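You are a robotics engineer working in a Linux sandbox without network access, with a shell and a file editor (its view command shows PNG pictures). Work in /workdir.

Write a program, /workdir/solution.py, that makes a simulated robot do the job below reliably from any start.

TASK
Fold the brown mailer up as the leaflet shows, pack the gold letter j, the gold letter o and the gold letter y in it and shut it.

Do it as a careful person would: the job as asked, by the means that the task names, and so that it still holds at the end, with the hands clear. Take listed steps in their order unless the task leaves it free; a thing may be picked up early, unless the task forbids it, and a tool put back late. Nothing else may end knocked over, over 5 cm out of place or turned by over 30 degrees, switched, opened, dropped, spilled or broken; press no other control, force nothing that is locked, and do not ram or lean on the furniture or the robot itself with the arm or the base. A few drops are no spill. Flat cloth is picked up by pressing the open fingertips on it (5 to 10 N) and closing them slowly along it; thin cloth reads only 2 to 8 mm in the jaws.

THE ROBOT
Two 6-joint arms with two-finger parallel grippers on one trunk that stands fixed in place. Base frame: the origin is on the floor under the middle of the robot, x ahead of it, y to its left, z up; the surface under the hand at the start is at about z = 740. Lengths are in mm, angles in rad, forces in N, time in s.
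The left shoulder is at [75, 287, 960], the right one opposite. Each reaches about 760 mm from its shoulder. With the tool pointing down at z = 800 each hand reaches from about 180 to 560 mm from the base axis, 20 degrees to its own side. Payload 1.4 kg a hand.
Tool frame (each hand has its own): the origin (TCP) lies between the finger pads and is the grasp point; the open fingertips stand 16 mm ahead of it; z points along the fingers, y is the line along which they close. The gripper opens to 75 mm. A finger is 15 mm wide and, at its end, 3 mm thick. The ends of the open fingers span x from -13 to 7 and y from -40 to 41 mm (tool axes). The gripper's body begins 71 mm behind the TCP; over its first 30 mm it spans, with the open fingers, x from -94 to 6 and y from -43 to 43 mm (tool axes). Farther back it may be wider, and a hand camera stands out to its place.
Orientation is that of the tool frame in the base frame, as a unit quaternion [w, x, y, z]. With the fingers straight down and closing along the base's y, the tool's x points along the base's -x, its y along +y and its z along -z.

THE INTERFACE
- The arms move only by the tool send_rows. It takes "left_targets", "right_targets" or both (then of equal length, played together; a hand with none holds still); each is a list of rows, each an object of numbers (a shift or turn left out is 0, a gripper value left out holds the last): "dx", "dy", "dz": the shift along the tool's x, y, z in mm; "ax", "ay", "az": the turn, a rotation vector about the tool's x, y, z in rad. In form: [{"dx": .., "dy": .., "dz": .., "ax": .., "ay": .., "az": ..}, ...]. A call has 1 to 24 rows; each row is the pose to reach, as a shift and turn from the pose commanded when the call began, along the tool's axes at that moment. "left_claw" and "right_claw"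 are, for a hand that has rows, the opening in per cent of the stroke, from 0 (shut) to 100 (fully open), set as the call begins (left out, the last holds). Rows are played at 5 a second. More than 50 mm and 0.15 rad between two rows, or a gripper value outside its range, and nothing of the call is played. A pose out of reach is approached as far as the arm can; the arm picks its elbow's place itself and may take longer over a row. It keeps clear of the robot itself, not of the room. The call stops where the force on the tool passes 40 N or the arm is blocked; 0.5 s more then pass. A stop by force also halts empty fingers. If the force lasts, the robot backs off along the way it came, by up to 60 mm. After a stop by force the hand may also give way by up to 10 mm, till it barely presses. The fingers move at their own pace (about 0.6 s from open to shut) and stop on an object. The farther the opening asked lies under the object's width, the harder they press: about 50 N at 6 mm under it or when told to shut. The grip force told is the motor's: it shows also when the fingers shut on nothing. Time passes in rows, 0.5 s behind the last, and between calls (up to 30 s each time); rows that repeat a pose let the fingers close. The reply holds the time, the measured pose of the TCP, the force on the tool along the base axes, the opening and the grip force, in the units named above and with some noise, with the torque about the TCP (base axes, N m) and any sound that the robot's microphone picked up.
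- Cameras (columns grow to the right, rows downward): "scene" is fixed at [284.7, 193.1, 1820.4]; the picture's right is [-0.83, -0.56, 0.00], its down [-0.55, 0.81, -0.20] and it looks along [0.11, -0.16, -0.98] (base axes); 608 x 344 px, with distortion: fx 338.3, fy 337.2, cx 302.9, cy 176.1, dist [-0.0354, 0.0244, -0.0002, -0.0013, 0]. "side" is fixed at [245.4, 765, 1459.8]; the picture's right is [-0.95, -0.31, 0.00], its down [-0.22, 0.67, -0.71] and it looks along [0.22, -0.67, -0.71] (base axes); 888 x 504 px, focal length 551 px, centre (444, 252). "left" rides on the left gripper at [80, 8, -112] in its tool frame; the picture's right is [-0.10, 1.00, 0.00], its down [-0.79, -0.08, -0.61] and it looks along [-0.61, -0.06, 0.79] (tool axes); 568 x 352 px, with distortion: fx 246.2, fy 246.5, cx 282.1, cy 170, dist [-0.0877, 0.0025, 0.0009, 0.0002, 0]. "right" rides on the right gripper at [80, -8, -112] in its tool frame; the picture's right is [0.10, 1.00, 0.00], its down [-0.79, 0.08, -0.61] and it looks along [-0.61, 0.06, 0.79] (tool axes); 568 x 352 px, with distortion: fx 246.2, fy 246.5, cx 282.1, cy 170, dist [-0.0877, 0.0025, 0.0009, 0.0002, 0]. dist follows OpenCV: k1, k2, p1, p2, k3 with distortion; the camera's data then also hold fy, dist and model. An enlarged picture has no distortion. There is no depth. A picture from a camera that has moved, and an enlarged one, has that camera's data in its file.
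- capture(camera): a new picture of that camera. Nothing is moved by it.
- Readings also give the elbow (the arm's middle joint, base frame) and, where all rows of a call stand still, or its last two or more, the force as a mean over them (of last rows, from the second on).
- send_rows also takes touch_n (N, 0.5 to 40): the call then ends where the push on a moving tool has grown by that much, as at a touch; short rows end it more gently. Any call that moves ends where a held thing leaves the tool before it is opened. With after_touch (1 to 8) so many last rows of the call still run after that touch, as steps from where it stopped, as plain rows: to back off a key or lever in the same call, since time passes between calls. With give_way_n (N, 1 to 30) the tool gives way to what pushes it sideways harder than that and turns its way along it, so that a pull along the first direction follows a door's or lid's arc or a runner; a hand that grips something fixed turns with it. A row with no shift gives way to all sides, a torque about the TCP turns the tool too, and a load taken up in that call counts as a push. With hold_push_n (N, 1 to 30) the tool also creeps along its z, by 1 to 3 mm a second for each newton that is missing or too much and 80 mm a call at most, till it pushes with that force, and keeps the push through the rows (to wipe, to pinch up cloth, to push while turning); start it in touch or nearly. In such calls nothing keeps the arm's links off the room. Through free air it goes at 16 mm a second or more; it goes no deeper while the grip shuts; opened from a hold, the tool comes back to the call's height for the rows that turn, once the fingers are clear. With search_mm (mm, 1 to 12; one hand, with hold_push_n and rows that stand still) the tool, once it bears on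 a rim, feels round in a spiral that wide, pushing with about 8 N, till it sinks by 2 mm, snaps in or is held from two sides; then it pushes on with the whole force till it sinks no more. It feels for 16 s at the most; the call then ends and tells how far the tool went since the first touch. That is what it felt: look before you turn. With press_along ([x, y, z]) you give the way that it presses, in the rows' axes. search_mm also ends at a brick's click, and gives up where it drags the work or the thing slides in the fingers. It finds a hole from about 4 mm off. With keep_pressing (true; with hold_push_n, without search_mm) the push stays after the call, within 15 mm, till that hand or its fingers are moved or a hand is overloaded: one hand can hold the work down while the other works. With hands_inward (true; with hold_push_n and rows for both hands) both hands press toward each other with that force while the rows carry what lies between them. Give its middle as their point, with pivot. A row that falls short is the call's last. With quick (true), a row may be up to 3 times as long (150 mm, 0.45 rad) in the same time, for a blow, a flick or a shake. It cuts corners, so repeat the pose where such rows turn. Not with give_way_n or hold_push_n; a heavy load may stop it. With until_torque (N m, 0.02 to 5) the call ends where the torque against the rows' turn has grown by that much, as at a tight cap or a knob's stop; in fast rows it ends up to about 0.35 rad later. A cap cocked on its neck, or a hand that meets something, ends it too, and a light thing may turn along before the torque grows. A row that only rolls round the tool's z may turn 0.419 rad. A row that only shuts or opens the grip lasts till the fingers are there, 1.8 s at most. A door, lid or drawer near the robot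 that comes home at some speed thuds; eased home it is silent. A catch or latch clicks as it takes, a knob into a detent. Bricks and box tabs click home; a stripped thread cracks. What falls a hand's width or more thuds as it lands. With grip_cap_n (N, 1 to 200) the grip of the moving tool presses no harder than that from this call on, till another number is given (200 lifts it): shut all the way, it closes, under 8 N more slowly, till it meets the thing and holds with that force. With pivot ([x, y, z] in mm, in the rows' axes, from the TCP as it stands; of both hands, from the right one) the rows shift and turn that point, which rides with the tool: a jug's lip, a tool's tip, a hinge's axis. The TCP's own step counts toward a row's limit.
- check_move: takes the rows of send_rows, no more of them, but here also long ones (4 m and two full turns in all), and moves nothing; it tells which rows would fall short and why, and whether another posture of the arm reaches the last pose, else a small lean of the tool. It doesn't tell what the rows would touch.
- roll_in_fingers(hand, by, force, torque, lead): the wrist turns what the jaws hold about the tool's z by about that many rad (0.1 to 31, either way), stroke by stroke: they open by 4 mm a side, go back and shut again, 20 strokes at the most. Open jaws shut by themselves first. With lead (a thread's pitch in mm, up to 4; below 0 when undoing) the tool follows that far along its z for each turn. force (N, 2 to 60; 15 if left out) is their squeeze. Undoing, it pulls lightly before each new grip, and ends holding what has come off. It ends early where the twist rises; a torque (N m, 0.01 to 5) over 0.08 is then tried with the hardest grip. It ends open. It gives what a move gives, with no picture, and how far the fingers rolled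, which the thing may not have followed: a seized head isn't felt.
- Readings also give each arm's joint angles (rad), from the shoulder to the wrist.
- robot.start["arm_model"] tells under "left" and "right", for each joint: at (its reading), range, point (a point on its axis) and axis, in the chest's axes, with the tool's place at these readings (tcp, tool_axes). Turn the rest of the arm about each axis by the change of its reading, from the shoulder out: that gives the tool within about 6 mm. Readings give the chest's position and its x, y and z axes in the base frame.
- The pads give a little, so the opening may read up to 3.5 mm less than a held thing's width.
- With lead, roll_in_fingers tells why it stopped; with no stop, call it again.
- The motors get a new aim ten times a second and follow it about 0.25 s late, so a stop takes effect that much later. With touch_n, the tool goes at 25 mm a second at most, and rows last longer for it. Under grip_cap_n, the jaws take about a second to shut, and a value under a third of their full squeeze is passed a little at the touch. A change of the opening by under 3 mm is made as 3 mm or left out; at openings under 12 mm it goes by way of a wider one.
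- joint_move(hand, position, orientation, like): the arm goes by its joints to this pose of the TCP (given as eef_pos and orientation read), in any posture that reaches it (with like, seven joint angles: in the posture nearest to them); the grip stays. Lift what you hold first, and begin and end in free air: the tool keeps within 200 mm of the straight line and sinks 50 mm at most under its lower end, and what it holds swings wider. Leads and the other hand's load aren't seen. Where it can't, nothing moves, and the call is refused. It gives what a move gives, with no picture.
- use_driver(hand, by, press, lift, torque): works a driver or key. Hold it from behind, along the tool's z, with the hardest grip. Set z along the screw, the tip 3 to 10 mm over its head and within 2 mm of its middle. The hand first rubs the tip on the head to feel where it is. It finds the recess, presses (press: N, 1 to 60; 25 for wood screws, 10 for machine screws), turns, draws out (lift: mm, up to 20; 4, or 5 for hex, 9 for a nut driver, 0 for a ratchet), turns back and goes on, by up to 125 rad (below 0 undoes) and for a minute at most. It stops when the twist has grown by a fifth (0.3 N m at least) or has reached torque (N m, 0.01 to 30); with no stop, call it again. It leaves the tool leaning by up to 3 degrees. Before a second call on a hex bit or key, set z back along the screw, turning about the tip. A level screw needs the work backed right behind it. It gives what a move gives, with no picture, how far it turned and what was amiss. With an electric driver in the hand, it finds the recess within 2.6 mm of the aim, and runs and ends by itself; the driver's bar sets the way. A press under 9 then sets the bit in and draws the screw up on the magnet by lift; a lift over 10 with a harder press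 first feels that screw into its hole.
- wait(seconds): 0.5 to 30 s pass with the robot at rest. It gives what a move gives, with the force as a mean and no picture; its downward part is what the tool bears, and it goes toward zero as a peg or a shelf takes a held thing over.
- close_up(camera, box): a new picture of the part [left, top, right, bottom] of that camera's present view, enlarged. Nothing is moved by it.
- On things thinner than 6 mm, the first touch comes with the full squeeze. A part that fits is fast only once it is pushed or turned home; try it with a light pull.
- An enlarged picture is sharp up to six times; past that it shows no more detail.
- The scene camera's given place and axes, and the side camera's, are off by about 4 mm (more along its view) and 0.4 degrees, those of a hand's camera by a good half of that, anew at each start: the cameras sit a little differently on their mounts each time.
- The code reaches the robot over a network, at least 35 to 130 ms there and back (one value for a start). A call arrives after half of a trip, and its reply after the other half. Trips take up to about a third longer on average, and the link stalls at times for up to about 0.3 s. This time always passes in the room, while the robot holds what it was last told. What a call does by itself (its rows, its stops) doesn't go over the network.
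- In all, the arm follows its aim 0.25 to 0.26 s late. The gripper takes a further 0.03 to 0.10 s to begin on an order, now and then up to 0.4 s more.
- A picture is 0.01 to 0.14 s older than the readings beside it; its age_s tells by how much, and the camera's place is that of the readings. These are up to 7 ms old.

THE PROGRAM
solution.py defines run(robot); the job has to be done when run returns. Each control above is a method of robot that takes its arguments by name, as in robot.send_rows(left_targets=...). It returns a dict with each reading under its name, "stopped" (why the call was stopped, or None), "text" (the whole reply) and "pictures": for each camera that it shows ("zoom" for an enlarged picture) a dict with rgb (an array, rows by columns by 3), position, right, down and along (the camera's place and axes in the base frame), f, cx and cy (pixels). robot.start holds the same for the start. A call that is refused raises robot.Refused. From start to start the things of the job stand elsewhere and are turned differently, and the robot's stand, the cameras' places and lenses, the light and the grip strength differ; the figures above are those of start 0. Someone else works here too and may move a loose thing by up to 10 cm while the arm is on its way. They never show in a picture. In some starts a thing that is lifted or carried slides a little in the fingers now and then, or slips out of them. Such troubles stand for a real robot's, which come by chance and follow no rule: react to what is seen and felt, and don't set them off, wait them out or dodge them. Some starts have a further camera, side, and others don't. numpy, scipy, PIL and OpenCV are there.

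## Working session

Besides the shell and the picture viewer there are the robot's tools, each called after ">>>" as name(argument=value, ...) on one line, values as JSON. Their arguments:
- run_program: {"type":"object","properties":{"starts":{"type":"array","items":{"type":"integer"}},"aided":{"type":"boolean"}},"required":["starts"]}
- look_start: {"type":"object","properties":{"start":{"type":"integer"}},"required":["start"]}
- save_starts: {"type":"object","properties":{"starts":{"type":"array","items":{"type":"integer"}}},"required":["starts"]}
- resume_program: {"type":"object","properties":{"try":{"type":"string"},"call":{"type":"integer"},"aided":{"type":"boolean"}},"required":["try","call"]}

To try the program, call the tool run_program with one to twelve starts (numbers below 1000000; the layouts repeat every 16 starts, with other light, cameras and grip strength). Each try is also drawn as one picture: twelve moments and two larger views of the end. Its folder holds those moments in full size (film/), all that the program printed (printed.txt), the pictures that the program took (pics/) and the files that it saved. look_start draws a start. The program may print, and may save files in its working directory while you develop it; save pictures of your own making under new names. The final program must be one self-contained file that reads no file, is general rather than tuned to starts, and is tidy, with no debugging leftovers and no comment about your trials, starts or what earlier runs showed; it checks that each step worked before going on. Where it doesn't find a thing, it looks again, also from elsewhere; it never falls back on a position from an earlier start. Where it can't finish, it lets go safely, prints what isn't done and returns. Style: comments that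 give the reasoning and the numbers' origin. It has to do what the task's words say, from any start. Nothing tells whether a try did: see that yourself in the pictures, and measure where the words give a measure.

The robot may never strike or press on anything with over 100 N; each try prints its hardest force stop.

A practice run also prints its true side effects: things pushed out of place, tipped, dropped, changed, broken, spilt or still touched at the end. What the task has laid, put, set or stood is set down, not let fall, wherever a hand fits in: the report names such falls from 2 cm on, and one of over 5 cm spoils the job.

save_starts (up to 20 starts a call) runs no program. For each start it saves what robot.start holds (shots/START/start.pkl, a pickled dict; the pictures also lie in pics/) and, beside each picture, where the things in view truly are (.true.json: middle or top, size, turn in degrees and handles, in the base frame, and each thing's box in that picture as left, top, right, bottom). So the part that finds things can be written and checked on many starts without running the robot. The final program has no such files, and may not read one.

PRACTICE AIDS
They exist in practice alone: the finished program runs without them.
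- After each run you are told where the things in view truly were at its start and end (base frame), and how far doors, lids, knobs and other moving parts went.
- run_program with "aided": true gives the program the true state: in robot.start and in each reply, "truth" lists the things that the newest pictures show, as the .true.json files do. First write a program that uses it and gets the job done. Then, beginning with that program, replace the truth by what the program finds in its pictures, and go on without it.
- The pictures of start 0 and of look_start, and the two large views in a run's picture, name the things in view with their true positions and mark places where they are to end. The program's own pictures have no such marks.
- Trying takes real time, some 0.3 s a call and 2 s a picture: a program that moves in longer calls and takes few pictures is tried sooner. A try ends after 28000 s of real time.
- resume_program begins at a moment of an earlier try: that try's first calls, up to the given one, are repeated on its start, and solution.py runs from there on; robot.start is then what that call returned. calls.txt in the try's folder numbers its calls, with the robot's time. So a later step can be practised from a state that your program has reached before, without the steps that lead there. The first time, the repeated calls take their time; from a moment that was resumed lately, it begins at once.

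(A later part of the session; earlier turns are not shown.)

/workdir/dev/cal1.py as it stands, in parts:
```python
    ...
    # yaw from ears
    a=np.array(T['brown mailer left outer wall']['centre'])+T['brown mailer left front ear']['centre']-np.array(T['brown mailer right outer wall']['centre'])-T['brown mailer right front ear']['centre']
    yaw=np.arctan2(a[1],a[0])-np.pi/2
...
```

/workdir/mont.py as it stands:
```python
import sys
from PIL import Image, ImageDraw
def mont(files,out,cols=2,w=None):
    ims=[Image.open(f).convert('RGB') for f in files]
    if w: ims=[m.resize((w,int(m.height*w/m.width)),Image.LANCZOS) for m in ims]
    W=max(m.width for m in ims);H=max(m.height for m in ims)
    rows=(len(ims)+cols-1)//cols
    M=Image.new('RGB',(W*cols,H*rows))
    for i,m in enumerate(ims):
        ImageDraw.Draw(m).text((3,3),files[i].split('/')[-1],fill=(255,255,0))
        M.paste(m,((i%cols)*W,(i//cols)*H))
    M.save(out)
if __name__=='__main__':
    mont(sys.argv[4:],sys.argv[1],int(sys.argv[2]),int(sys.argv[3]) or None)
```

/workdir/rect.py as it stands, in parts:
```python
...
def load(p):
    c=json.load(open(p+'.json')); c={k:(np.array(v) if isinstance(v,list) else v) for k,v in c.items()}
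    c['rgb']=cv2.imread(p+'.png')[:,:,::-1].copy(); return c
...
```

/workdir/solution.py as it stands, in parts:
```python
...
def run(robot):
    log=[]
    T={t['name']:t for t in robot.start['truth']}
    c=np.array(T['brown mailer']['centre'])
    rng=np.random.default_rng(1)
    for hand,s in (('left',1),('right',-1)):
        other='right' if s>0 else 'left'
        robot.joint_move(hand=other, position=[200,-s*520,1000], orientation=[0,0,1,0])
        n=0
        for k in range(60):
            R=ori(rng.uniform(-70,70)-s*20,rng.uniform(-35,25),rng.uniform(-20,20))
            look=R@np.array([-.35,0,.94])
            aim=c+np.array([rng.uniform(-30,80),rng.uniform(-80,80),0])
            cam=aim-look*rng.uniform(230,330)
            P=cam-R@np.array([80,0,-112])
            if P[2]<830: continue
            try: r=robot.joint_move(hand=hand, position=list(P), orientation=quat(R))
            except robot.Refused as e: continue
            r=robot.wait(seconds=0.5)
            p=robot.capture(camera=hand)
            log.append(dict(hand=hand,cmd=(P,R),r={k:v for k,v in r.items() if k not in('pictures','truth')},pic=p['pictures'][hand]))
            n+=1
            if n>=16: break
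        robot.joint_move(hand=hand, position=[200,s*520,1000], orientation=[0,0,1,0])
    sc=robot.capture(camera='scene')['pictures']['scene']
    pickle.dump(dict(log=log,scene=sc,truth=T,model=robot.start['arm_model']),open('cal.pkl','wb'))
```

```bash
cd /workdir/dev
cat > k1_geom.py <<'E'
import numpy as np
import cv2
from scipy.ndimage import map_coordinates
from scipy.optimize import least_squares
from scipy.spatial.transform import Rotation

TABLE = 740.0          # height of the table top
DEG = np.pi / 180


# --------------------------------------------------------------------------
# Poses are 4 x 4 matrices, in mm.
# --------------------------------------------------------------------------

def rot(vector):
    angle = float(np.linalg.norm(vector))
    if angle < 1e-12:
        return np.eye(3)
    x, y, z = np.asarray(vector, float) / angle
    k = np.array([[0, -z, y], [z, 0, -x], [-y, x, 0]])
    return np.eye(3) + np.sin(angle) * k + (1 - np.cos(angle)) * k @ k


def rx(a):
    return np.array([[1, 0, 0], [0, np.cos(a), -np.sin(a)], [0, np.sin(a), np.cos(a)]])


def ry(a):
    return np.array([[np.cos(a), 0, np.sin(a)], [0, 1, 0], [-np.sin(a), 0, np.cos(a)]])


def rz(a):
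    return np.array([[np.cos(a), -np.sin(a), 0], [np.sin(a), np.cos(a), 0], [0, 0, 1]])


def rotvec(matrix):
    return Rotation.from_matrix(matrix).as_rotvec()


def unit(vector):
    vector = np.asarray(vector, float)
    return vector / np.linalg.norm(vector)


def pose(position=(0, 0, 0), matrix=None):
    result = np.eye(4)
    result[:3, 3] = position
    if matrix is not None:
        result[:3, :3] = matrix
    return result


def inv(t):
    return pose(-t[:3, :3].T @ t[:3, 3], t[:3, :3].T)


def apply(t, points):
    return np.asarray(points, float) @ t[:3, :3].T + t[:3, 3]


def twist(x):
    return pose(x[:3], rot(x[3:]))


def untwist(t):
    return np.r_[t[:3, 3], rotvec(t[:3, :3])]


def shifted(t, offset):
    return pose(offset) @ t


def between(a, b, share):
    turn = rotvec(a[:3, :3].T @ b[:3, :3])
    return pose(a[:3, 3] + share * (b[:3, 3] - a[:3, 3]), a[:3, :3] @ rot(share * turn))


def hinge(point, axis, angle):
    matrix = rot(np.asarray(axis, float) * angle)
    return pose(np.asarray(point, float) - matrix @ point, matrix)


def from_quaternion(q):
    return Rotation.from_quat([q[1], q[2], q[3], q[0]]).as_matrix()


def to_quaternion(matrix):
    x, y, z, w = Rotation.from_matrix(matrix).as_quat()
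    return [float(w), float(x), float(y), float(z)]


# --------------------------------------------------------------------------
# The arm.  Lengths and ranges are those of robot.start["arm_model"].
# Joints: swing, shoulder, elbow, wrist pitch, wrist yaw, roll, with the signs
# made alike for both arms.  side is +1 for the left and -1 for the right.
# --------------------------------------------------------------------------

UPPER_ARM, FOREARM, FOREARM_KINK, WRIST_LINK = 264.0, 252.2, 0.2402, 74.0
WRIST_TO_TCP = np.array([44.0, 0.0, 166.4])
JOINT_LOW = np.array([-2.5, -1.53, 0.24, -1.535, -1.535, -2.059])
JOINT_HIGH = np.array([2.5, 2.05, 3.05, 1.535, 1.535, 2.059])


def arm_root(side):
    return np.array([60.0, 300.0 * side, 960.0])


def arm_points(side, q):
    """Shoulder, elbow, wrist pitch joint, wrist centre, and the tool's pose."""
    swing = rz(q[0])
    angles = (q[1], q[1] + q[2] - FOREARM_KINK, q[1] + q[2] + q[3])
    points = [arm_root(side) + 20 * swing[:, 0]]
    for length, angle in zip((UPPER_ARM, FOREARM, WRIST_LINK), angles):
        points.append(points[-1] + length * (swing @ [np.sin(angle), 0, np.cos(angle)]))
    matrix = swing @ ry(angles[2]) @ rx(q[4]) @ rz(q[5])
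    return points, pose(points[-1] + matrix @ WRIST_TO_TCP, matrix)


def forward(side, q):
    return arm_points(side, q)[1]


def inverse(side, tool):
    """Joint angles for a tool pose, and how far (rad) they are inside their ranges."""
    wrist = tool[:3, 3] - tool[:3, :3] @ WRIST_TO_TCP - arm_root(side)
    swing = np.arctan2(wrist[1], wrist[0])
    local = rz(-swing) @ tool[:3, :3]
    pitch = np.arctan2(local[0, 2], local[2, 2]) % (2 * np.pi)
    yaw = -np.arcsin(np.clip(local[1, 2], -1, 1))
    roll = np.arctan2(local[1, 0], local[1, 1])
    out = np.hypot(wrist[0], wrist[1]) - 20 - WRIST_LINK * np.sin(pitch)
    up = wrist[2] - WRIST_LINK * np.cos(pitch)
    span = np.hypot(out, up)
    bend = np.arccos(np.clip((span ** 2 - UPPER_ARM ** 2 - FOREARM ** 2) / (2 * UPPER_ARM * FOREARM), -1, 1))
    shoulder = np.arctan2(out, up) - np.arctan2(FOREARM * np.sin(bend), UPPER_ARM + FOREARM * np.cos(bend))
    elbow = bend + FOREARM_KINK
    q = np.array([swing, shoulder, elbow, pitch - shoulder - elbow, yaw, roll])
    stretch = (UPPER_ARM + FOREARM - span) / 150
    return q, min((q - JOINT_LOW).min(), (JOINT_HIGH - q).min(), stretch)


def read_joints(reply, hand, side):
    q = reply[hand + "_joint angles"]
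    return np.array([-side * q[0], q[1], q[3], q[4], -side * (q[5] - np.pi / 2), -side * q[6]])
E
cat > t1.py <<'E'
from k1_geom import *
import pickle
np.set_printoptions(precision=3,suppress=True,linewidth=200)
E=[]
for run in ('004_start15','004_start6'):
    d=pickle.load(open(f'{run}.pkl','rb'))
    for e in d['log']:
        h=e['hand'];s=1 if h=='left' else -1;r=e['r']
        T=pose(r[h+'_eef_pos'],from_quaternion(r[h+'_orientation'])); q=read_joints(r,h,s)
        E.append(untwist(inv(forward(s,q))@T))
        q2,m=inverse(s,T); qc,mc=inverse(s,pose(*e['cmd']))
        if run=='004_start6' and h=='left':print(q2-q,'%.2f'%mc,np.degrees(q2-qc).round(2),r[h+'_wrist_force'])
print(np.mean(E,0),np.std(E,0))
E
python3 t1.py
```

```text
[ 0.    -0.     0.     0.    -0.001  0.002] 0.78 [-0.14  0.47 -0.61  0.41 -0.41 -0.24] [0.3, 0.1, -0.5]
[ 0.    -0.001 -0.     0.    -0.001 -0.001] 0.41 [-0.17 -0.55  0.51 -0.18  0.21 -0.  ] [-1.6, 0.3, -0.2]
[-0.     0.    -0.001  0.001  0.     0.002] 0.80 [ 0.05  0.4  -0.33  0.21 -0.33 -0.08] [0.5, -0.4, 0.9]
[ 0.     0.002 -0.003  0.002  0.001 -0.001] -0.01 [ 0.12 -0.79  1.11 -2.67  0.34  0.24] [-0.4, 1.6, -0.8]
[-0.     0.001 -0.002  0.    -0.002  0.   ] 0.30 [-0.11  0.37 -0.17  0.16 -0.23  0.18] [0.5, -0.8, -0.1]
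[-0.    -0.001 -0.001 -0.     0.001 -0.002] 0.37 [-0.11  0.18 -0.02 -0.02 -0.15 -0.04] [0.7, -0.8, 0.4]
[ 0.001  0.     0.     0.     0.    -0.   ] 0.78 [-0.11  0.4  -0.23  0.13 -0.38  0.42] [0.5, -0.5, -0.6]
[-0.     0.     0.001 -0.001  0.001  0.   ] 0.01 [ 0.13 -0.25  0.46 -3.07  0.33  0.3 ] [-0.8, 0.8, -0.4]
[ 0.001  0.    -0.002  0.001  0.     0.001] 0.61 [ 0.11  0.23 -0.41  0.39 -0.33  0.23] [1.4, 0.8, -0.5]
[ 0.001  0.     0.001 -0.     0.001  0.001] 0.28 [ 0.08  0.51 -0.17 -0.19  0.11  0.36] [0.2, -0.5, 0.6]
[-0.    -0.    -0.002  0.001 -0.001 -0.   ] 0.71 [ 0.2   0.45 -0.5   0.27  0.23  0.22] [0.2, -0.3, 0.5]
[-0.    -0.002  0.    -0.001 -0.001 -0.001] 0.21 [-0.05 -0.57  0.51 -0.47 -0.23 -0.1 ] [-0.9, -1.1, 0.1]
[ 0.001  0.002 -0.003  0.002  0.001  0.   ] 0.49 [ 0.16  0.51 -0.19  0.23  0.25 -0.24] [0.8, -0.8, -0.4]
[-0.001 -0.     0.    -0.001 -0.002 -0.003] 0.40 [ 0.06 -0.17  0.01  0.06  0.22  0.18] [-0.2, 1.8, -0.1]
[ 0.     0.002 -0.002  0.002  0.001  0.001] 0.62 [-0.02  0.47 -0.38  0.22 -0.16  0.27] [0.1, -0.4, -0.3]
[-0.    -0.    -0.    -0.002  0.001 -0.001] 0.02 [-0.13 -0.26  0.63 -3.86  0.34 -0.31] [-2.3, 0.9, -0.8]
[-0.058 -0.016 -0.069 -0.    -0.    -0.   ] [0.288 0.283 0.288 0.001 0.001 0.001]
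```

```bash
cd /workdir/dev; cat > k2_model.py <<'E'
from k1_geom import *  # DEV

# --------------------------------------------------------------------------
# The mailer.  Its frame has the origin on the table under the middle of the
# floor, u toward the lid, v to the left.  The figures were measured on
# enlarged pictures of the flat blank; the creases lie in the card's mid-plane.
# --------------------------------------------------------------------------

CARD = 3.0
WALL_U, WALL_HEIGHT = 61.5, 74.5          # creases of the front and back wall
EAR_V, EAR_END = 95.0, 152.3
SIDE_V, RIM_V, INNER_V, SIDE_END = 98.3, 173.3, 180.1, 252.5
LID_U, TUCK_U, TUCK_END = 136.0, 256.0, 324.7
WING_V, WING_END = 86.0, 152.0


def mirrored(half):
    return half + [(u, -v) for u, v in reversed(half)]


def make_panels():
    """name: (parent, a point of the crease, its axis, corners when flat)."""
    panels = {
        "floor": (None, None, None, mirrored([(-WALL_U, SIDE_V), (WALL_U, SIDE_V)])),
        "front": ("floor", (-WALL_U, 0), (0, 1),
                  mirrored([(-127.3, 5), (-131, 8.7), (-LID_U, 10), (-LID_U, EAR_V), (-WALL_U, EAR_V)])),
        "back": ("floor", (WALL_U, 0), (0, -1), mirrored([(WALL_U, EAR_V), (LID_U, EAR_V)])),
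        "lid": ("back", (LID_U, 0), (0, -1), mirrored([(LID_U, WING_V), (TUCK_U, WING_V)])),
        "tuck": ("lid", (TUCK_U, 0), (0, -1),
                 mirrored([(TUCK_U, 82), (304.7, 82), (312.4, 80.5), (318.8, 76.1), (323.2, 69.7), (TUCK_END, 62)])),
    }
    ear = [(134, EAR_V), (132, 127.7), (118, EAR_END), (68.3, EAR_END), (64.3, 148.3), (64.3, EAR_V)]
    wing = [(139, WING_V), (142, 103), (150, 118), (160, 129.5), (170, 139), (189, WING_END), (225.7, WING_END),
            (249.4, WING_V)]
    for s in (1, -1):
        for name, parent, crease, corners in (
                ("front ear", "front", EAR_V, [(-u, v) for u, v in ear]),
                ("back ear", "back", EAR_V, ear),
                ("wing", "lid", WING_V, wing),
                ("outer", "floor", SIDE_V, [(-62.5, SIDE_V), (-62.5, RIM_V), (62.5, RIM_V), (62.5, SIDE_V)]),
                ("rim", ("outer", s), RIM_V, [(-58.5, RIM_V), (-58.3, INNER_V), (58.3, INNER_V), (58.5, RIM_V)]),
                ("inner", ("rim", s), INNER_V,
                 [(-58.3, INNER_V), (-55.7, SIDE_END), (55.7, SIDE_END), (58.3, INNER_V)])):
            panels[name, s] = (parent, (0, s * crease), (s, 0), [(u, s * v) for u, v in corners])
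    return panels


PANELS = make_panels()


def panel_poses(angles):
    """Where each panel has gone from its flat place, for crease angles in degrees."""
    poses = {"floor": np.eye(4)}
    for name, (parent, point, axis, _) in PANELS.items():
        if parent is not None:
            poses[name] = poses[parent] @ hinge(np.array([*point, CARD / 2]), (*axis, 0), angles.get(name, 0) * DEG)
    return poses


def flat_outline():
    half = [(-127.3, 5), (-131, 8.7), (-LID_U, 10), (-LID_U, EAR_V), (-134, EAR_V), (-132, 127.7), (-118, EAR_END),
            (-68.3, EAR_END), (-62.5, 148.3), (-62.5, 174.5), (-58.5, 174.5), (-55.7, SIDE_END), (-44, SIDE_END),
            (-42.5, 255.7), (-22, 255.7), (-20.5, SIDE_END), (20.5, SIDE_END), (22, 255.7), (42.5, 255.7),
            (44, SIDE_END), (55.7, SIDE_END), (58.5, 174.5), (62.5, 174.5), (62.5, 148.3), (68.3, EAR_END),
            (118, EAR_END), (132, 127.7), (134, EAR_V), (LID_U, 88), (139, 88)]
    half += PANELS["wing", 1][3][1:-1] + [(248.7, 88), (TUCK_U, 87.5)] + PANELS["tuck"][3][:6]
    return np.array(mirrored(half), float)


OUTLINE = flat_outline()


def outline_samples(step=6.0):
    """Points along the longer edges of the flat blank's top face, with outward normals."""
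    points, normals = [], []
    for a, b in zip(OUTLINE, np.roll(OUTLINE, -1, 0)):
        length = np.linalg.norm(b - a)
        if length >= 14:
            along = (b - a) / length
            for s in np.linspace(4, length - 4, max(int((length - 8) / step) + 1, 2)):
                points.append([*(a + along * s), CARD])
                normals.append([-along[1], along[0], 0])
    return np.array(points), np.array(normals)
E
cat > k3_vision.py <<'E'
from k2_model import *  # DEV

# --------------------------------------------------------------------------
# Pictures.
# --------------------------------------------------------------------------


def camera_pose(picture):
    left, _, right = np.linalg.svd(np.array([picture["right"], picture["down"], picture["along"]], float).T)
    return pose(picture["position"], left @ right)


def pixels(picture, points):
    """Pixels of points that are given in the camera's own frame."""
    depth = np.maximum(points[..., 2], 1e-3)
    x, y = points[..., 0] / depth, points[..., 1] / depth
    if picture.get("dist") is not None:
        k1, k2, p1, p2, k3 = picture["dist"]
        r2 = np.minimum(x * x + y * y, 2.8)        # the lens model folds back far outside the picture
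        k = 1 + k1 * r2 + k2 * r2 ** 2 + k3 * r2 ** 3
        x, y = x * k + 2 * p1 * x * y + p2 * (r2 + 2 * x * x), y * k + p1 * (r2 + 2 * y * y) + 2 * p2 * x * y
    return np.stack([picture["cx"] + picture["f"] * x, picture["cy"] + picture.get("fy", picture["f"]) * y], -1)


def find_outline(picture, view, points, normals, reach):
    """Seek the step from brown card to grey table across the outline, within reach pixels."""
    rgb = picture["rgb"].astype(np.float32)
    height, width = rgb.shape[:2]
    seen = apply(view, points)
    at = pixels(picture, seen)
    along = pixels(picture, apply(view, points + np.cross(normals, [0, 0, 0.5]))) - at
    along /= np.linalg.norm(along, axis=1, keepdims=True) + 1e-9
    across = np.stack([along[:, 1], -along[:, 0]], 1)
    across *= np.sign((across * (pixels(picture, apply(view, points + normals * 0.5)) - at)).sum(1))[:, None]
    steps = np.arange(-reach - 4, reach + 4.01, 0.5)
    lines = at[:, None] + across[:, None] * steps[None, :, None]

    def profile(image):
        return np.mean([map_coordinates(image, np.moveaxis(lines + k * along[:, None], -1, 0)[::-1], order=1,
                                        mode="nearest") for k in (-1, 0, 1)], 0)

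    brown, grey = profile(rgb[..., 0] - rgb[..., 2]), profile(rgb.mean(2))
    hue = brown / (grey + 8)                       # unlike brightness, this does not jump at shadows
    drop = (hue[:, 2:-14] + hue[:, 4:-12] - hue[:, 12:-4] - hue[:, 14:-2]) / 2
    best = np.argmax(drop - 0.0005 * np.abs(steps[8:-8]), 1)
    rows, window = np.arange(len(points))[:, None], best[:, None] + np.arange(17)
    good = (seen[:, 2] > 30) & (at > 5).all(1) & (at < [width - 6, height - 6]).all(1)
    good &= drop[rows[:, 0], best] > 0.2
    good &= grey[rows, window][:, -1] > 0.55 * grey[rows, window][:, 0]     # else it is a dark finger's edge
    weight = np.maximum(-np.diff(brown[rows, window]), 0) ** 2
    offset = steps[best] + 0.5 * (weight * (np.arange(16) + 0.5)).sum(1) / (weight.sum(1) + 1e-9)
    return good, at + across * offset[:, None], across


def fit_flat_blank(picture, view, reaches):
    """Refine view (the blank's pose in the camera's frame).  Also gives its information matrix and support."""
    points, normals = outline_samples()
    for reach in reaches:
        good, found, across = find_outline(picture, view, points, normals, reach)

        def misfit(x):
            off = ((pixels(picture, apply(twist(x) @ view, points[good])) - found[good]) * across[good]).sum(1)
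            return np.r_[off, x[:3] * 0.02, x[3:] * 3]

        fit = least_squares(misfit, np.zeros(6), loss="cauchy", f_scale=max(reach / 8, 0.4),
                            x_scale=[1, 1, 1, 0.004, 0.004, 0.004])
        view = twist(fit.x) @ view
    return view, fit.jac.T @ fit.jac / 0.5 ** 2, int((np.abs(fit.fun[:-6]) < 0.7).sum())
E
cat > k4_arm.py <<'E'
from k3_vision import *  # DEV

# --------------------------------------------------------------------------
# Where a hand truly is.  The motors' readings are off by an offset in each
# joint, a shift and tilt of the arm's root and some sag under the hand's
# weight; the camera also sits a little off on its mount.
# --------------------------------------------------------------------------

#                      joint offsets (rad)                    root (mm, rad)       sag (rad / N m)
ERROR_MEAN = np.r_[0, 0, 0, 0, 0, 0, 0, 0, 0, 0, -0.015, 0.006, 0.011, 0.010, np.zeros(6)]
ERROR_SPREAD = np.r_[0.012, 0.012, 0.03, 0.06, 0.03, 0.04, 15, 5, 4, 0.008, 0.008, 0.005, 0.005, 0.005,
                     2.5, 2.5, 2.5, 0.004, 0.004, 0.004]


def sag_torques(side, q):
    """Gravity's torque (N m) on elbow, wrist pitch and wrist yaw, from rough link masses."""
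    points, tool = arm_points(side, q)
    pitch_axis = rz(q[0])[:, 1]
    yaw_axis = rz(q[0]) @ ry(q[1] + q[2] + q[3])[:, 0]
    masses = [((points[1] + points[2]) / 2, 0.85), ((points[2] + points[3]) / 2, 0.46),
              (apply(tool, [-44, 0, -131]), 0.35), (apply(tool, [-40, 0, -95]), 0.55)]
    return np.array([sum(-9.81e-3 * kg * (axis[0] * (at - joint)[1] - axis[1] * (at - joint)[0])
                         for at, kg in masses[k:])
                     for k, (axis, joint) in enumerate(zip((pitch_axis, pitch_axis, yaw_axis), points[1:]))])


def true_tool(side, errors, read):
    q = inverse(side, read)[0]
    bent = q + errors[:6]
    bent[2:5] += errors[11:14] * sag_torques(side, q)
    root = pose(arm_root(side))
    return root @ twist(np.r_[errors[6:11], 0]) @ inv(root) @ forward(side, bent) @ inv(forward(side, q)) @ read


class Arm:
    def __init__(self, hand, start):
        self.hand, self.side = hand, 1 if hand == "left" else -1
        self.errors = ERROR_MEAN.copy()
        self.sightings = []
        self.take(start)
        self.command = self.read.copy()
        self.mount = inv(self.read) @ camera_pose(start["pictures"][hand])

    def take(self, reply):
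        self.read = pose(reply[self.hand + "_eef_pos"], from_quaternion(reply[self.hand + "_orientation"]))
        self.force = np.array(reply[self.hand + "_wrist_force"], float)
        self.width = reply[self.hand + "_width"]

    @property
    def tool(self):
        return true_tool(self.side, self.errors, self.read)

    @property
    def aim(self):
        return true_tool(self.side, self.errors, self.command)

    def reading_for(self, tool):
        read = tool
        for _ in range(4):
            read = tool @ inv(true_tool(self.side, self.errors, read)) @ read
        return read

    def margin(self, tool):
        return inverse(self.side, self.reading_for(tool))[1]

    def camera(self, picture, errors=None):
        """True pose of the hand's camera when it took the picture."""
        errors = self.errors if errors is None else errors
        return true_tool(self.side, errors, camera_pose(picture) @ inv(self.mount)) @ self.mount @ twist(errors[14:])

    def add_sighting(self, picture, box, view, information):
        """Refit the errors to all views of the mailer so far."""
        scatter = np.diag([0.4, 0.4, 0.4, 0.0015, 0.0015, 0.0015]) ** 2      # play in the joints
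        weight = np.linalg.cholesky(np.linalg.inv(np.linalg.inv(information) + scatter)).T
        self.sightings.append(({k: picture[k] for k in ("position", "right", "down", "along")}, box, view, weight))

        def misfit(x):
            errors = ERROR_MEAN + x * ERROR_SPREAD
            return np.concatenate([x] + [w @ untwist(inv(self.camera(p, errors)) @ b @ inv(v))
                                         for p, b, v, w in self.sightings])

        fit = least_squares(misfit, (self.errors - ERROR_MEAN) / ERROR_SPREAD, loss="soft_l1", f_scale=2.5,
                            max_nfev=6)
        self.errors = ERROR_MEAN + fit.x * ERROR_SPREAD


DOWN = np.diag([-1.0, 1.0, -1.0])      # fingers down, closing along y, camera toward the robot


def attitude(heading, lean=0.0, bank=0.0):
    """Tool axes from degrees: the heading of the fingers' slanted edge, the fingertips' lean
    toward that heading, and their lean to the left of it."""
    return rz(heading * DEG) @ ry(-lean * DEG) @ rx(bank * DEG) @ DOWN


class Unfinished(Exception):
    """A step did not work and cannot be made good."""


class Hands:
    """Moves both arms through true poses; keeps the commanded poses that rows count from."""

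    def __init__(self, robot):
        self.robot = robot
        self.left, self.right = Arm("left", robot.start), Arm("right", robot.start)
        self.stopped = None

    def take(self, reply):
        self.left.take(reply)
        self.right.take(reply)
        self.reply = reply
        return reply

    def picture(self, camera):
        return self.robot.capture(camera=camera)["pictures"][camera]

    def jump(self, arm, tool):
        read = arm.reading_for(tool)
        self.take(self.robot.joint_move(hand=arm.hand, position=read[:3, 3].tolist(),
                                        orientation=to_quaternion(read[:3, :3])))
        arm.command = read

    def move(self, paths, speed=150.0, claws=None, rest=0, **options):
        """paths: {arm: [true tool poses]}, all of one length; speed in mm/s."""
        arms = list(paths)
        rows = {arm: [] for arm in arms}
        last = {arm: arm.aim for arm in arms}
        for goals in zip(*paths.values()):
            count = 1
            for arm, goal in zip(arms, goals):
                step = untwist(inv(last[arm]) @ goal)
                count = max(count, np.linalg.norm(step[:3]) / min(speed / 5, 45),
                            np.linalg.norm(step[3:]) / min(speed / 800, 0.135))
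            count = int(np.ceil(count))
            for arm, goal in zip(arms, goals):
                rows[arm] += [arm.reading_for(between(last[arm], goal, (k + 1) / count)) for k in range(count)]
                last[arm] = goal
        for arm in arms:
            rows[arm] += rows[arm][-1:] * rest
        for first in range(0, len(rows[arms[0]]), 24):
            call = dict(options)
            for arm in arms:
                steps = [untwist(inv(arm.command) @ row) for row in rows[arm][first:first + 24]]
                call[arm.hand + "_targets"] = [dict(zip(("dx", "dy", "dz", "ax", "ay", "az"), s.tolist()))
                                               for s in steps]
                if claws and arm in claws and first == 0:
                    call[arm.hand + "_claw"] = float(np.clip(claws[arm] / 0.75, 0, 100))
            self.stopped = self.take(self.robot.send_rows(**call))["stopped"]
            for arm in arms:
                arm.command = arm.read.copy() if self.stopped else rows[arm][first:first + 24][-1]
            if self.stopped:
                return False
        return True
E
cat > xlib.py <<'E'
from k4_arm import *  # DEV
import pickle, time, os
np.set_printoptions(precision=1,suppress=True,linewidth=200)
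SHORT={'front wall':'F','back wall':'B','lid':'Lid','tuck flap':'Tk','front ear':'fe','back ear':'be','outer wall':'o','wall top':'t','inner wall':'i','lid wing':'w'}
def tstate(truth):
    out=[]
    for t in truth or []:
        n=t['name'].replace('brown mailer ','')
        if 'now' in t:
            p=''
            if n.startswith('left '): p='L';n=n[5:]
            if n.startswith('right '): p='R';n=n[6:]
            out.append('%s%s=%.0f'%(p,SHORT[n],t['now']))
        elif n=='brown mailer': out.insert(0,'box%s y%.0f t%.0f'%([int(x) for x in t['centre']],t['yaw']+90,t['tilt']))
    return ' '.join(out[:1]+sorted(out[1:]))
def truth_box(truth):
    T={t['name']:t for t in truth}; c=np.array(T['brown mailer']['centre'])
    return pose([c[0],c[1],TABLE],rz((T['brown mailer']['yaw']+90)*DEG))
def calibrate0(H,box):
    for arm,other in((H.left,H.right),(H.right,H.left)):
        s=arm.side
        H.jump(other,pose([200,-s*520,1000],DOWN))
        n=0
        for (hd,ln,bk,du,dv,dist) in [(-20,0,0,30,0,300),(-70,10,0,0,40,260),(20,-15,15,40,-40,280),(-45,25,-15,0,-40,260),(-30,-20,0,40,60,250),(-60,-10,20,40,-60,270),(0,15,-15,0,-80,260),(-40,0,0,0,-100,260),(-40,20,0,0,-60,300)]:
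            R=attitude(hd*s,ln,bk*s); look=R@[-.35,0,.94]
            cam=apply(box,[du,-dv*s,0])-look*dist
            T=pose(cam-R@[80,0,-112],R)
            if arm.margin(T)<.1 or T[2,3]<830: continue
            H.jump(arm,T); H.take(H.robot.wait(seconds=.5)); p=H.picture(arm.hand)
            v0=inv(arm.camera(p))@box
            view,info,sup=fit_flat_blank(p,v0,(25,15,8,4,3))
            e=untwist(inv(arm.camera(p)@inv(arm.tool)@arm.tool)@box@inv(view))
            if sup>50: arm.add_sighting(p,box,view,info); n+=1
            print(arm.hand,sup,'innov',e[:3],np.degrees(e[3:]))
            if n>=6: break
        H.jump(arm,pose([200,s*520,1000],DOWN))
def save(H,name,**kw):
    r=H.robot; H.robot=None; rep=H.reply; H.reply=None
    pickle.dump((dict(L=H.left.__dict__,R=H.right.__dict__),kw),open(name+'.pkl','wb')); H.robot=r; H.reply=rep
def load(robot,path):
    H=Hands.__new__(Hands); H.robot=robot; d,kw=pickle.load(open(path,'rb'))
    H.left=Arm.__new__(Arm); H.left.__dict__=d['L']; H.right=Arm.__new__(Arm); H.right.__dict__=d['R']; H.stopped=None
    return H,kw
def zoom(H,cam,P,half,start=None):
    c=CAMS[cam]; u=pixels(c,apply(inv(camera_pose(c)),P)); h,w=c['rgb'].shape[:2]
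    hp=half*c['f']/np.linalg.norm(np.array(P)-c['position'])
    b=[max(u[0]-hp*w/h,0),max(u[1]-hp,0),min(u[0]+hp*w/h,w),min(u[1]+hp,h)]
    return H.robot.close_up(camera=cam,box=[float(x) for x in b])
CAMS={}
E
cat > build.py <<'E'
import sys,re
out=[]
for f in sys.argv[1:]:
    out.append(''.join(l for l in open('/workdir/dev/'+f) if not l.rstrip().endswith('# DEV')))
open('/workdir/solution.py','w').write('\n'.join(out))
E
cat > x1.py <<'E'
from xlib import *  # DEV
def run(robot):
    H=Hands(robot); box=truth_box(robot.start['truth'])
    t=time.process_time()
    calibrate0(H,box)
    print('cpu',time.process_time()-t, os.getcwd(), os.path.exists('/workdir/dev/xlib.py'))
    save(H,'cal',box=box,cams=robot.start['pictures'])
    robot.wait(seconds=.5)
    print('-----')
    # touch the table, shut fingers
    A=H.left
    for R in (attitude(0),attitude(-40,25),attitude(0,0,25)):
        P=apply(box,[0,290,0])
        H.jump(A,pose(P+[0,0,120],R))
        H.move({A:[pose(P+[0,0,8]-R@[0,0,16],R)]},claws={A:0})
        for z in (4,2,0,-2,-4,-6,-9,-12,-6,0,4,8):
            H.move({A:[pose(P+[0,0,z]-R@[0,0,16],R)]})
            print(z,'tip',apply(A.tool,[0,0,16])-P,'F',A.force,H.stopped)
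        H.move({A:[pose(P+[0,0,120],R)]})
E
python3 build.py k1_geom.py k2_model.py k3_vision.py k4_arm.py xlib.py x1.py
```

```text
(no output)
```

>>> run_program(starts=[10], aided=true)

```text
start 10: the program crashed; ended at 44 s after 50 calls; force stops 0; side effects: none; picture: runs/005_start10/film.png
truly, at the start (base frame, mm): brown mailer middle [358.0, 60.0, 741.0], turned -82.0 degrees; gold letter j middle [638.0, -323.0, 757.0], turned -109.0 degrees; brown mailer inside top [362.0, 60.0, 743.0], turned -82.0 degrees; gold letter o middle [554.0, -295.0, 757.0], turned -109.0 degrees; gold letter y middle [471.0, -267.0, 757.0], turned -109.0 degrees; brown mailer front wall middle [260.0, 46.0, 741.0], turned to 0.0 degrees (shut 90.0, open 0.0); brown mailer right front ear middle [278.0, -75.0, 741.0], turned to 0.0 degrees (shut 90.0, open 0.0); brown mailer right outer wall middle [376.0, -75.0, 741.0], turned to 0.0 degrees (shut 90.0, open 0.0); brown mailer left front ear middle [245.0, 168.0, 741.0], turned to -0.0 degrees (shut 90.0, open 0.0); brown mailer right wall top middle [382.0, -116.0, 741.0], turned to 0.0 degrees (shut 90.0, open 0.0); brown mailer left outer wall middle [340.0, 194.0, 741.0], turned to 0.0 degrees (shut 90.0, open 0.0); brown mailer back wall middle [456.0, 73.0, 741.0], turned to -0.0 degrees (shut 90.0, open 0.0); brown mailer right back ear middle [471.0, -49.0, 741.0], turned to 0.0 degrees (shut 90.0, open 0.0); brown mailer right inner wall middle [387.0, -156.0, 741.0], turned to 0.0 degrees (shut 90.0, open 0.0); brown mailer left wall top middle [335.0, 235.0, 741.0], turned to 0.0 degrees (shut 90.0, open 0.0); brown mailer left back ear middle [439.0, 194.0, 741.0], turned to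 0.0 degrees (shut 90.0, open 0.0)
truly, at the end (base frame, mm): brown mailer middle [358.0, 60.0, 741.0], turned -82.0 degrees; gold letter j middle [638.0, -323.0, 757.0], turned -109.0 degrees; brown mailer inside top [362.0, 60.0, 743.0], turned -82.0 degrees; gold letter o middle [554.0, -295.0, 757.0], turned -109.0 degrees; gold letter y middle [471.0, -267.0, 757.0], turned -109.0 degrees; brown mailer left inner wall middle [329.0, 275.0, 741.0], turned to 0.0 degrees (shut 90.0, open 0.0); brown mailer left wall top middle [335.0, 235.0, 741.0], turned to 0.0 degrees (shut 90.0, open 0.0); brown mailer left outer wall middle [340.0, 194.0, 741.0], turned to 0.0 degrees (shut 90.0, open 0.0); brown mailer left front ear middle [245.0, 168.0, 741.0], turned to -0.0 degrees (shut 90.0, open 0.0); brown mailer left back ear middle [439.0, 194.0, 741.0], turned to 0.0 degrees (shut 90.0, open 0.0); brown mailer left lid wing middle [538.0, 200.0, 741.0], turned to 0.0 degrees (shut 90.0, open 0.0); brown mailer front wall middle [260.0, 46.0, 741.0], turned to 0.0 degrees (shut 90.0, open 0.0); brown mailer back wall middle [456.0, 73.0, 741.0], turned to -0.0 degrees (shut 90.0, open 0.0); brown mailer lid middle [553.0, 86.0, 741.0], turned to -0.0 degrees (shut 90.0, open 0.0); brown mailer tuck flap middle [646.0, 98.0, 741.0], turned to -0.0 degrees (shut 90.0, open 0.0); brown mailer right front ear middle [278.0, -75.0, 741.0], turned to 0.0 degrees (shut 90.0, open 0.0)
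truly, parts that move: brown mailer front wall turns from 90 (shut) to 0 (open) degrees: 0 at the start, 0 to 0 on the way, 0 at the end; brown mailer right front ear turns from 90 (shut) to 0 (open) degrees: 0 at the start, 0 to 0 on the way, 0 at the end; brown mailer right outer wall turns from 90 (shut) to 0 (open) degrees: 0 at the start, 0 to 0 on the way, 0 at the end; brown mailer left front ear turns from 90 (shut) to 0 (open) degrees: -0 at the start, -0 to -0 on the way, -0 at the end; brown mailer right wall top turns from 90 (shut) to 0 (open) degrees: 0 at the start, 0 to 0 on the way, 0 at the end; brown mailer left outer wall turns from 90 (shut) to 0 (open) degrees: 0 at the start, 0 to 0 on the way, 0 at the end; brown mailer back wall turns from 90 (shut) to 0 (open) degrees: -0 at the start, -0 to -0 on the way, -0 at the end; brown mailer right back ear turns from 90 (shut) to 0 (open) degrees: 0 at the start, 0 to 0 on the way, 0 at the end
left 148 innov [-2.2  0.3  1.8] [-1.4  0.2 -0.1]
left 87 innov [ 0.8 -0.6 -0.1] [-0.1  0.2 -0. ]
left 145 innov [-0.7  0.2  0.5] [-0.4 -0.1  0.3]
left 112 innov [-1.6  0.1  0.7] [-0.3 -0.2  0.1]
left 158 innov [-0.3  1.5 -0.2] [-0.2 -0.2  0. ]
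left 105 innov [ 0.3 -0.1 -0.5] [ 0.   0.1 -0.2]
right 92 innov [-15.1   1.9  -0.4] [ 0.3  2.  -0.6]
right 140 innov [-3.6 -1.2  0.6] [-0.2  0.2 -0.2]
right 174 innov [-0.9 -0.4 -1.7] [-0.1 -0.1  0.1]
right 86 innov [ 0.2  0.9 -0.9] [ 0.2 -0.1  0.2]
right 137 innov [-0.9  0.5 -0.3] [-0.2  0.   0.2]
cpu 2.8468610979999998 /workdir/runs/005_start10 True
-----
4 tip [0.9 0.  5.8] F [-0.4  0.2  0.8] None
2 tip [ 1.2 -0.1  3.4] F [-0.4  0.  -0.1] None
0 tip [1.3 0.1 1.9] F [0.4 0.1 2.9] None
-2 tip [1.4 0.2 1.9] F [0.5 0.1 4.4] None
-4 tip [1.4 0.2 1.7] F [-0.5 -0.1  6. ] None
-6 tip [1.3 0.3 1.6] F [-0.8 -0.1  6.7] None
-9 tip [1.4 0.2 1.5] F [ 0.2 -0.4  9.2] None
-12 tip [1.7 0.3 1.2] F [-1.6  0.1 12.6] None
-6 tip [1.7 0.1 1.6] F [-0.5 -0.4  5.6] None
Traceback (most recent call last):
  File "solution.py", line 514, in run
    H.move({A:[pose(P+[0,0,z]-R@[0,0,16],R)]})
    ~~~~~~^^^^^^^^^^^^^^^^^^^^^^^^^^^^^^^^^^^^
  File "solution.py", line 443, in move
    self.stopped = self.take(self.robot.send_rows(**call))["stopped"]
                             ~~~~~~~~~~~~~~~~~~~~^^^^^^^^
Refused: 5542.771215277528 is not a number from -1500 to 1500
```

```bash
cd /workdir/dev; python3 - <<'E'
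import re
s=open('k4_arm.py').read()
s=s.replace("""            read = tool @ inv(true_tool(self.side, self.errors, read)) @ read
        return read""","""            read = twist(untwist(tool @ inv(true_tool(self.side, self.errors, read)) @ read))
        return read""")
open('k4_arm.py','w').write(s)
E
grep -n "wait" ../runs/005_start10/calls.txt | tail -1
cat >> xlib.py <<'E'
def tipat(P,R,y=0.,x=0.):
    return pose(np.asarray(P,float)-R@[x,y,16],R)
def look(H,P=None,half=150,cams=('side',)):
    tr=[]
    for c in cams:
        r=zoom(H,c,P,half) if P is not None else H.robot.capture(camera=c)
        tr+=[t for t in r['truth'] if t['name'] not in [a['name'] for a in tr]]
    return tstate(tr)
E
cat > x2.py <<'E'
from xlib import *  # DEV
def run(robot):
    H,kw=load(robot,'/workdir/runs/005_start10/cal.pkl'); box=kw['box']; CAMS.update(kw['cams'])
    L,Rr=H.left,H.right; B=box[:3,:3]
    W=lambda u,v,z: apply(box,[u,v,z])
    Rh=B@attitude(70,25)
    print(Rr.margin(tipat(W(0,-70,0),Rh)))
    H.jump(Rr,tipat(W(20,-70,100),Rh)); H.move({Rr:[tipat(W(20,-70,15),Rh)]},claws={Rr:0}); H.move({Rr:[tipat(W(20,-70,-6),Rh)]},speed=40)
    print('hold',Rr.force,apply(inv(box)@Rr.tool,[0,0,16]))
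    # left: heading -90 => tool y = +u ; outer finger is y=-37.5
    Rl=B@attitude(-90,0,12); y=-37.5; v=55
    print(L.margin(tipat(W(-145,v,0),Rl,y)))
    H.jump(L,tipat(W(-146,v,100),Rl,y)); H.move({L:[tipat(W(-146,v,10),Rl,y)]},claws={L:75})
    def go(u,z,sp=30):
        H.move({L:[tipat(W(u,v,z),Rl,y)]},speed=sp)
        print('cmd %.0f %.0f'%(u,z),'tip',apply(inv(box)@L.tool,[0,y,16]),'F',B.T@L.force,H.stopped or '',tstate(H.reply['truth'])[:60])
    go(-146,0); go(-138,0); go(-134,0); go(-130,0)
    print(look(H,W(-100,v,20),70))
    go(-130,4); go(-130,8); go(-129,14)
    print(look(H,W(-100,v,20),70))
    for a in (20,30,45,60,75,90):
        go(-61.5-62*np.cos(a*DEG),1.5+62*np.sin(a*DEG),60)
        if a in(30,60,90): print(look(H,W(-70,v,20),100))
    for a in (75,60,45,30):
        go(-61.5-62*np.cos(a*DEG),1.5+62*np.sin(a*DEG),60)
    print(look(H,W(-70,v,20),100))
E
python3 build.py k1_geom.py k2_model.py k3_vision.py k4_arm.py xlib.py x2.py; sed -n 36,42p ../runs/005_start10/calls.txt
```

```text
38:38 34.5 s wait
36 31.3 s capture
37 33.5 s joint_move
38 34.5 s wait
39 35.8 s joint_move
40 37.1 s send_rows
41 37.9 s send_rows
42 38.6 s send_rows
```

>>> resume_program(try="runs/005_start10", call=38, aided=true)

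```text
start 10: the program ran to its end; ended at 57 s after 28 calls; force stops 0; side effects: joy box is still touched; picture: runs/006_start10/film.png
truly, at the start (base frame, mm): brown mailer middle [358.0, 60.0, 741.0], turned -82.0 degrees; gold letter j middle [638.0, -323.0, 757.0], turned -109.0 degrees; brown mailer inside top [362.0, 60.0, 743.0], turned -82.0 degrees; gold letter o middle [554.0, -295.0, 757.0], turned -109.0 degrees; gold letter y middle [471.0, -267.0, 757.0], turned -109.0 degrees; brown mailer front wall middle [260.0, 46.0, 741.0], turned to 0.0 degrees (shut 90.0, open 0.0); brown mailer right front ear middle [278.0, -75.0, 741.0], turned to 0.0 degrees (shut 90.0, open 0.0); brown mailer right outer wall middle [376.0, -75.0, 741.0], turned to 0.0 degrees (shut 90.0, open 0.0); brown mailer left front ear middle [245.0, 168.0, 741.0], turned to -0.0 degrees (shut 90.0, open 0.0); brown mailer right wall top middle [382.0, -116.0, 741.0], turned to 0.0 degrees (shut 90.0, open 0.0); brown mailer left outer wall middle [340.0, 194.0, 741.0], turned to 0.0 degrees (shut 90.0, open 0.0); brown mailer back wall middle [456.0, 73.0, 741.0], turned to -0.0 degrees (shut 90.0, open 0.0); brown mailer right back ear middle [471.0, -49.0, 741.0], turned to 0.0 degrees (shut 90.0, open 0.0); brown mailer right inner wall middle [387.0, -156.0, 741.0], turned to 0.0 degrees (shut 90.0, open 0.0); brown mailer left wall top middle [335.0, 235.0, 741.0], turned to 0.0 degrees (shut 90.0, open 0.0); brown mailer left back ear middle [439.0, 194.0, 741.0], turned to 0.0 degrees (shut 90.0, open 0.0)
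truly, at the end (base frame, mm): brown mailer middle [358.0, 60.0, 741.0], turned -82.0 degrees; gold letter j middle [638.0, -323.0, 757.0], turned -109.0 degrees; brown mailer inside top [362.0, 60.0, 743.0], turned -82.0 degrees; gold letter o middle [554.0, -295.0, 757.0], turned -109.0 degrees; gold letter y middle [471.0, -267.0, 757.0], turned -109.0 degrees; brown mailer right outer wall middle [376.0, -75.0, 741.0], turned to 0.0 degrees (shut 90.0, open 0.0); brown mailer right back ear middle [471.0, -49.0, 741.0], turned to 0.0 degrees (shut 90.0, open 0.0); brown mailer front wall middle [261.0, 47.0, 742.0], turned to 0.0 degrees (shut 90.0, open 0.0); brown mailer left front ear middle [245.0, 168.0, 742.0], turned to -0.0 degrees (shut 90.0, open 0.0); brown mailer right wall top middle [382.0, -115.0, 742.0], turned to -0.0 degrees (shut 90.0, open 0.0); brown mailer back wall middle [457.0, 73.0, 741.0], turned to 0.0 degrees (shut 90.0, open 0.0); brown mailer right front ear middle [278.0, -75.0, 741.0], turned to 0.0 degrees (shut 90.0, open 0.0); brown mailer right inner wall middle [387.0, -155.0, 742.0], turned to -0.0 degrees (shut 90.0, open 0.0); brown mailer left outer wall middle [340.0, 195.0, 742.0], turned to 0.0 degrees (shut 90.0, open 0.0); brown mailer right lid wing middle [568.0, -28.0, 741.0], turned to 0.0 degrees (shut 90.0, open 0.0); brown mailer left wall top middle [335.0, 235.0, 742.0], turned to -0.0 degrees (shut 90.0, open 0.0)
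truly, parts that move: brown mailer front wall turns from 90 (shut) to 0 (open) degrees: 0 at the start, 0 to 0 on the way, 0 at the end; brown mailer right front ear turns from 90 (shut) to 0 (open) degrees: 0 at the start, 0 to 0 on the way, 0 at the end; brown mailer right outer wall turns from 90 (shut) to 0 (open) degrees: 0 at the start, 0 to 0 on the way, 0 at the end; brown mailer left front ear turns from 90 (shut) to 0 (open) degrees: -0 at the start, -0 to -0 on the way, -0 at the end; brown mailer right wall top turns from 90 (shut) to 0 (open) degrees: 0 at the start, 0 to 0 on the way, -0 at the end; brown mailer left outer wall turns from 90 (shut) to 0 (open) degrees: 0 at the start, 0 to 0 on the way, 0 at the end; brown mailer back wall turns from 90 (shut) to 0 (open) degrees: -0 at the start, -0 to -0 on the way, 0 at the end; brown mailer right back ear turns from 90 (shut) to 0 (open) degrees: 0 at the start, 0 to 0 on the way, 0 at the end
2   53.1   32.4] F [-0.5 -0.  -0.1]  box[358, 60, 741] y8 t0 B=0 F=0 Lfe=-0 Lo=0 Lt=-0 Rbe=0 Rfe=
cmd -138 0 tip [-140.5   56.2   30. ] F [-1.   0.1  0.6]  box[358, 60, 741] y8 t0 B=0 F=0 Lfe=-0 Lo=0 Lt=-0 Rbe=0 Rfe=
cmd -134 0 tip [-136.3   56.2   30.2] F [-0.6  0.8 -0.5]  box[358, 60, 741] y8 t0 B=0 F=0 Lfe=-0 Lo=0 Lt=-0 Rbe=0 Rfe=
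cmd -130 0 tip [-131.4   55.8   30.6] F [-1.4  1.2  0.8]  box[358, 60, 741] y8 t0 B=0 F=0 Lfe=-0 Lo=0 Lt=-0 Rbe=0 Rfe=
box[358, 60, 741] y8 t0 B=0 F=0 Lfe=-0 Lo=0 Lt=-0 Rbe=0 Rfe=0 Ri=-0 Ro=0 Rt=-0 Rw=0
cmd -130 4 tip [-131.9   56.9   32.3] F [-0.9 -0.4 -0.8]  box[358, 60, 741] y8 t0 B=0 F=0 Lfe=-0 Lo=0 Lt=-0 Rbe=0 Rfe=
cmd -130 8 tip [-131.2   56.    36.7] F [-0.9 -0.4 -0.2]  box[358, 60, 741] y8 t0 B=0 F=0 Lfe=-0 Lo=0 Lt=-0 Rbe=0 Rfe=
cmd -129 14 tip [-129.9   56.8   42. ] F [-1.  -0.4 -0.6]  box[358, 60, 741] y8 t0 B=0 F=0 Lfe=-0 Lo=0 Lt=-0 Rbe=0 Rfe=
box[358, 60, 741] y8 t0 B=0 F=0 Lfe=-0 Lo=0 Lt=-0 Rbe=0 Rfe=0 Ri=-0 Ro=0 Rt=-0 Rw=0
cmd -120 23 tip [-119.8   56.4   50.9] F [ 0.  -0.4 -0.2]  box[358, 60, 741] y8 t0 B=0 F=0 Lfe=-0 Lo=0 Lt=-0 Rbe=0 Rfe=
cmd -115 32 tip [-115.2   54.9   62.1] F [-0.2  0.2 -0.1]  box[358, 60, 741] y8 t0 B=0 F=0 Lfe=-0 Lo=0 Lt=-0 Rbe=0 Rfe=
box[358, 60, 741] y8 t0 B=0 F=0 Lfe=-0 Lo=0 Lt=-0 Rbe=0 Rfe=0 Ri=-0 Ro=0 Rt=-0 Rw=0
cmd -105 45 tip [-106.3   56.6   74.7] F [-0.3 -0.7 -1. ]  box[358, 60, 741] y8 t0 B=0 F=0 Lfe=-0 Lo=0 Lt=-0 Rbe=0 Rfe=
cmd -92 55 tip [-99.7  55.7  79.7] F [-0.6  0.1 -0.7]  box[358, 60, 741] y8 t0 B=0 F=0 Lfe=-0 Lo=0 Lt=-0 Rbe=0 Rfe=
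box[358, 60, 741] y8 t0 B=0 F=0 Lfe=-0 Lo=0 Lt=-0 Rbe=0 Rfe=0 Ri=-0 Ro=0 Rt=-0 Rw=0
cmd -78 61 tip [-99.7  55.7  79.7] F [-0.5 -0.1 -1.1]  box[358, 60, 741] y8 t0 B=0 F=0 Lfe=-0 Lo=0 Lt=-0 Rbe=0 Rfe=
cmd -62 64 tip [-99.6  55.7  79.7] F [-0.4  0.2 -0.3]  box[358, 60, 741] y8 t0 B=0 F=0 Lfe=-0 Lo=0 Lt=-0 Rbe=0 Rfe=
box[358, 60, 741] y8 t0 B=0 F=0 Lfe=-0 Lo=0 Lt=-0 Rbe=0 Rfe=0 Ri=-0 Ro=0 Rt=-0 Rw=0
cmd -78 61 tip [-115.    55.5   77.5] F [ 0.6 -0.6 -0.4]  box[358, 60, 741] y8 t0 B=0 F=0 Lfe=-0 Lo=0 Lt=-0 Rbe=0 Rfe=
cmd -92 55 tip [-130.    55.1   71.5] F [0.5 0.1 0.2]  box[358, 60, 741] y8 t0 B=0 F=0 Lfe=-0 Lo=0 Lt=-0 Rbe=0 Rfe=
cmd -105 45 tip [-142.4   54.7   62.7] F [ 0.4 -0.8 -0.2]  box[358, 60, 741] y8 t0 B=0 F=0 Lfe=-0 Lo=0 Lt=-0 Rbe=0 Rfe=
cmd -115 32 tip [-148.4   53.8   56.7] F [-0.2  1.3  0.8]  box[358, 60, 741] y8 t0 B=0 F=0 Lfe=-0 Lo=0 Lt=-0 Rbe=0 Rfe=
box[358, 60, 741] y8 t0 B=0 F=0 Lfe=-0 Lo=0 Lt=-0 Rbe=0 Rfe=0 Ri=-0 Ro=0 Rt=-0 Rw=0
```

```bash
cd /workdir; head -4 runs/006_start10/printed.txt | cut -c1-150; python3 mont.py pics/m.png 2 700 $(ls runs/006_start10/pics/*zoom.png | sed -n '1p;5p')
```

```text
1.1325251887243863
hold [-1.6 -2.3  8.6] [ 22.1 -70.1   7.9]
0.7644067034873703
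cmd -146 0 tip [-146.2   53.1   32.4] F [-0.5 -0.  -0.1]  box[358, 60, 741] y8 t0 B=0 F=0 Lfe=-0 Lo=0 Lt=-0 Rbe=0 Rfe=
```

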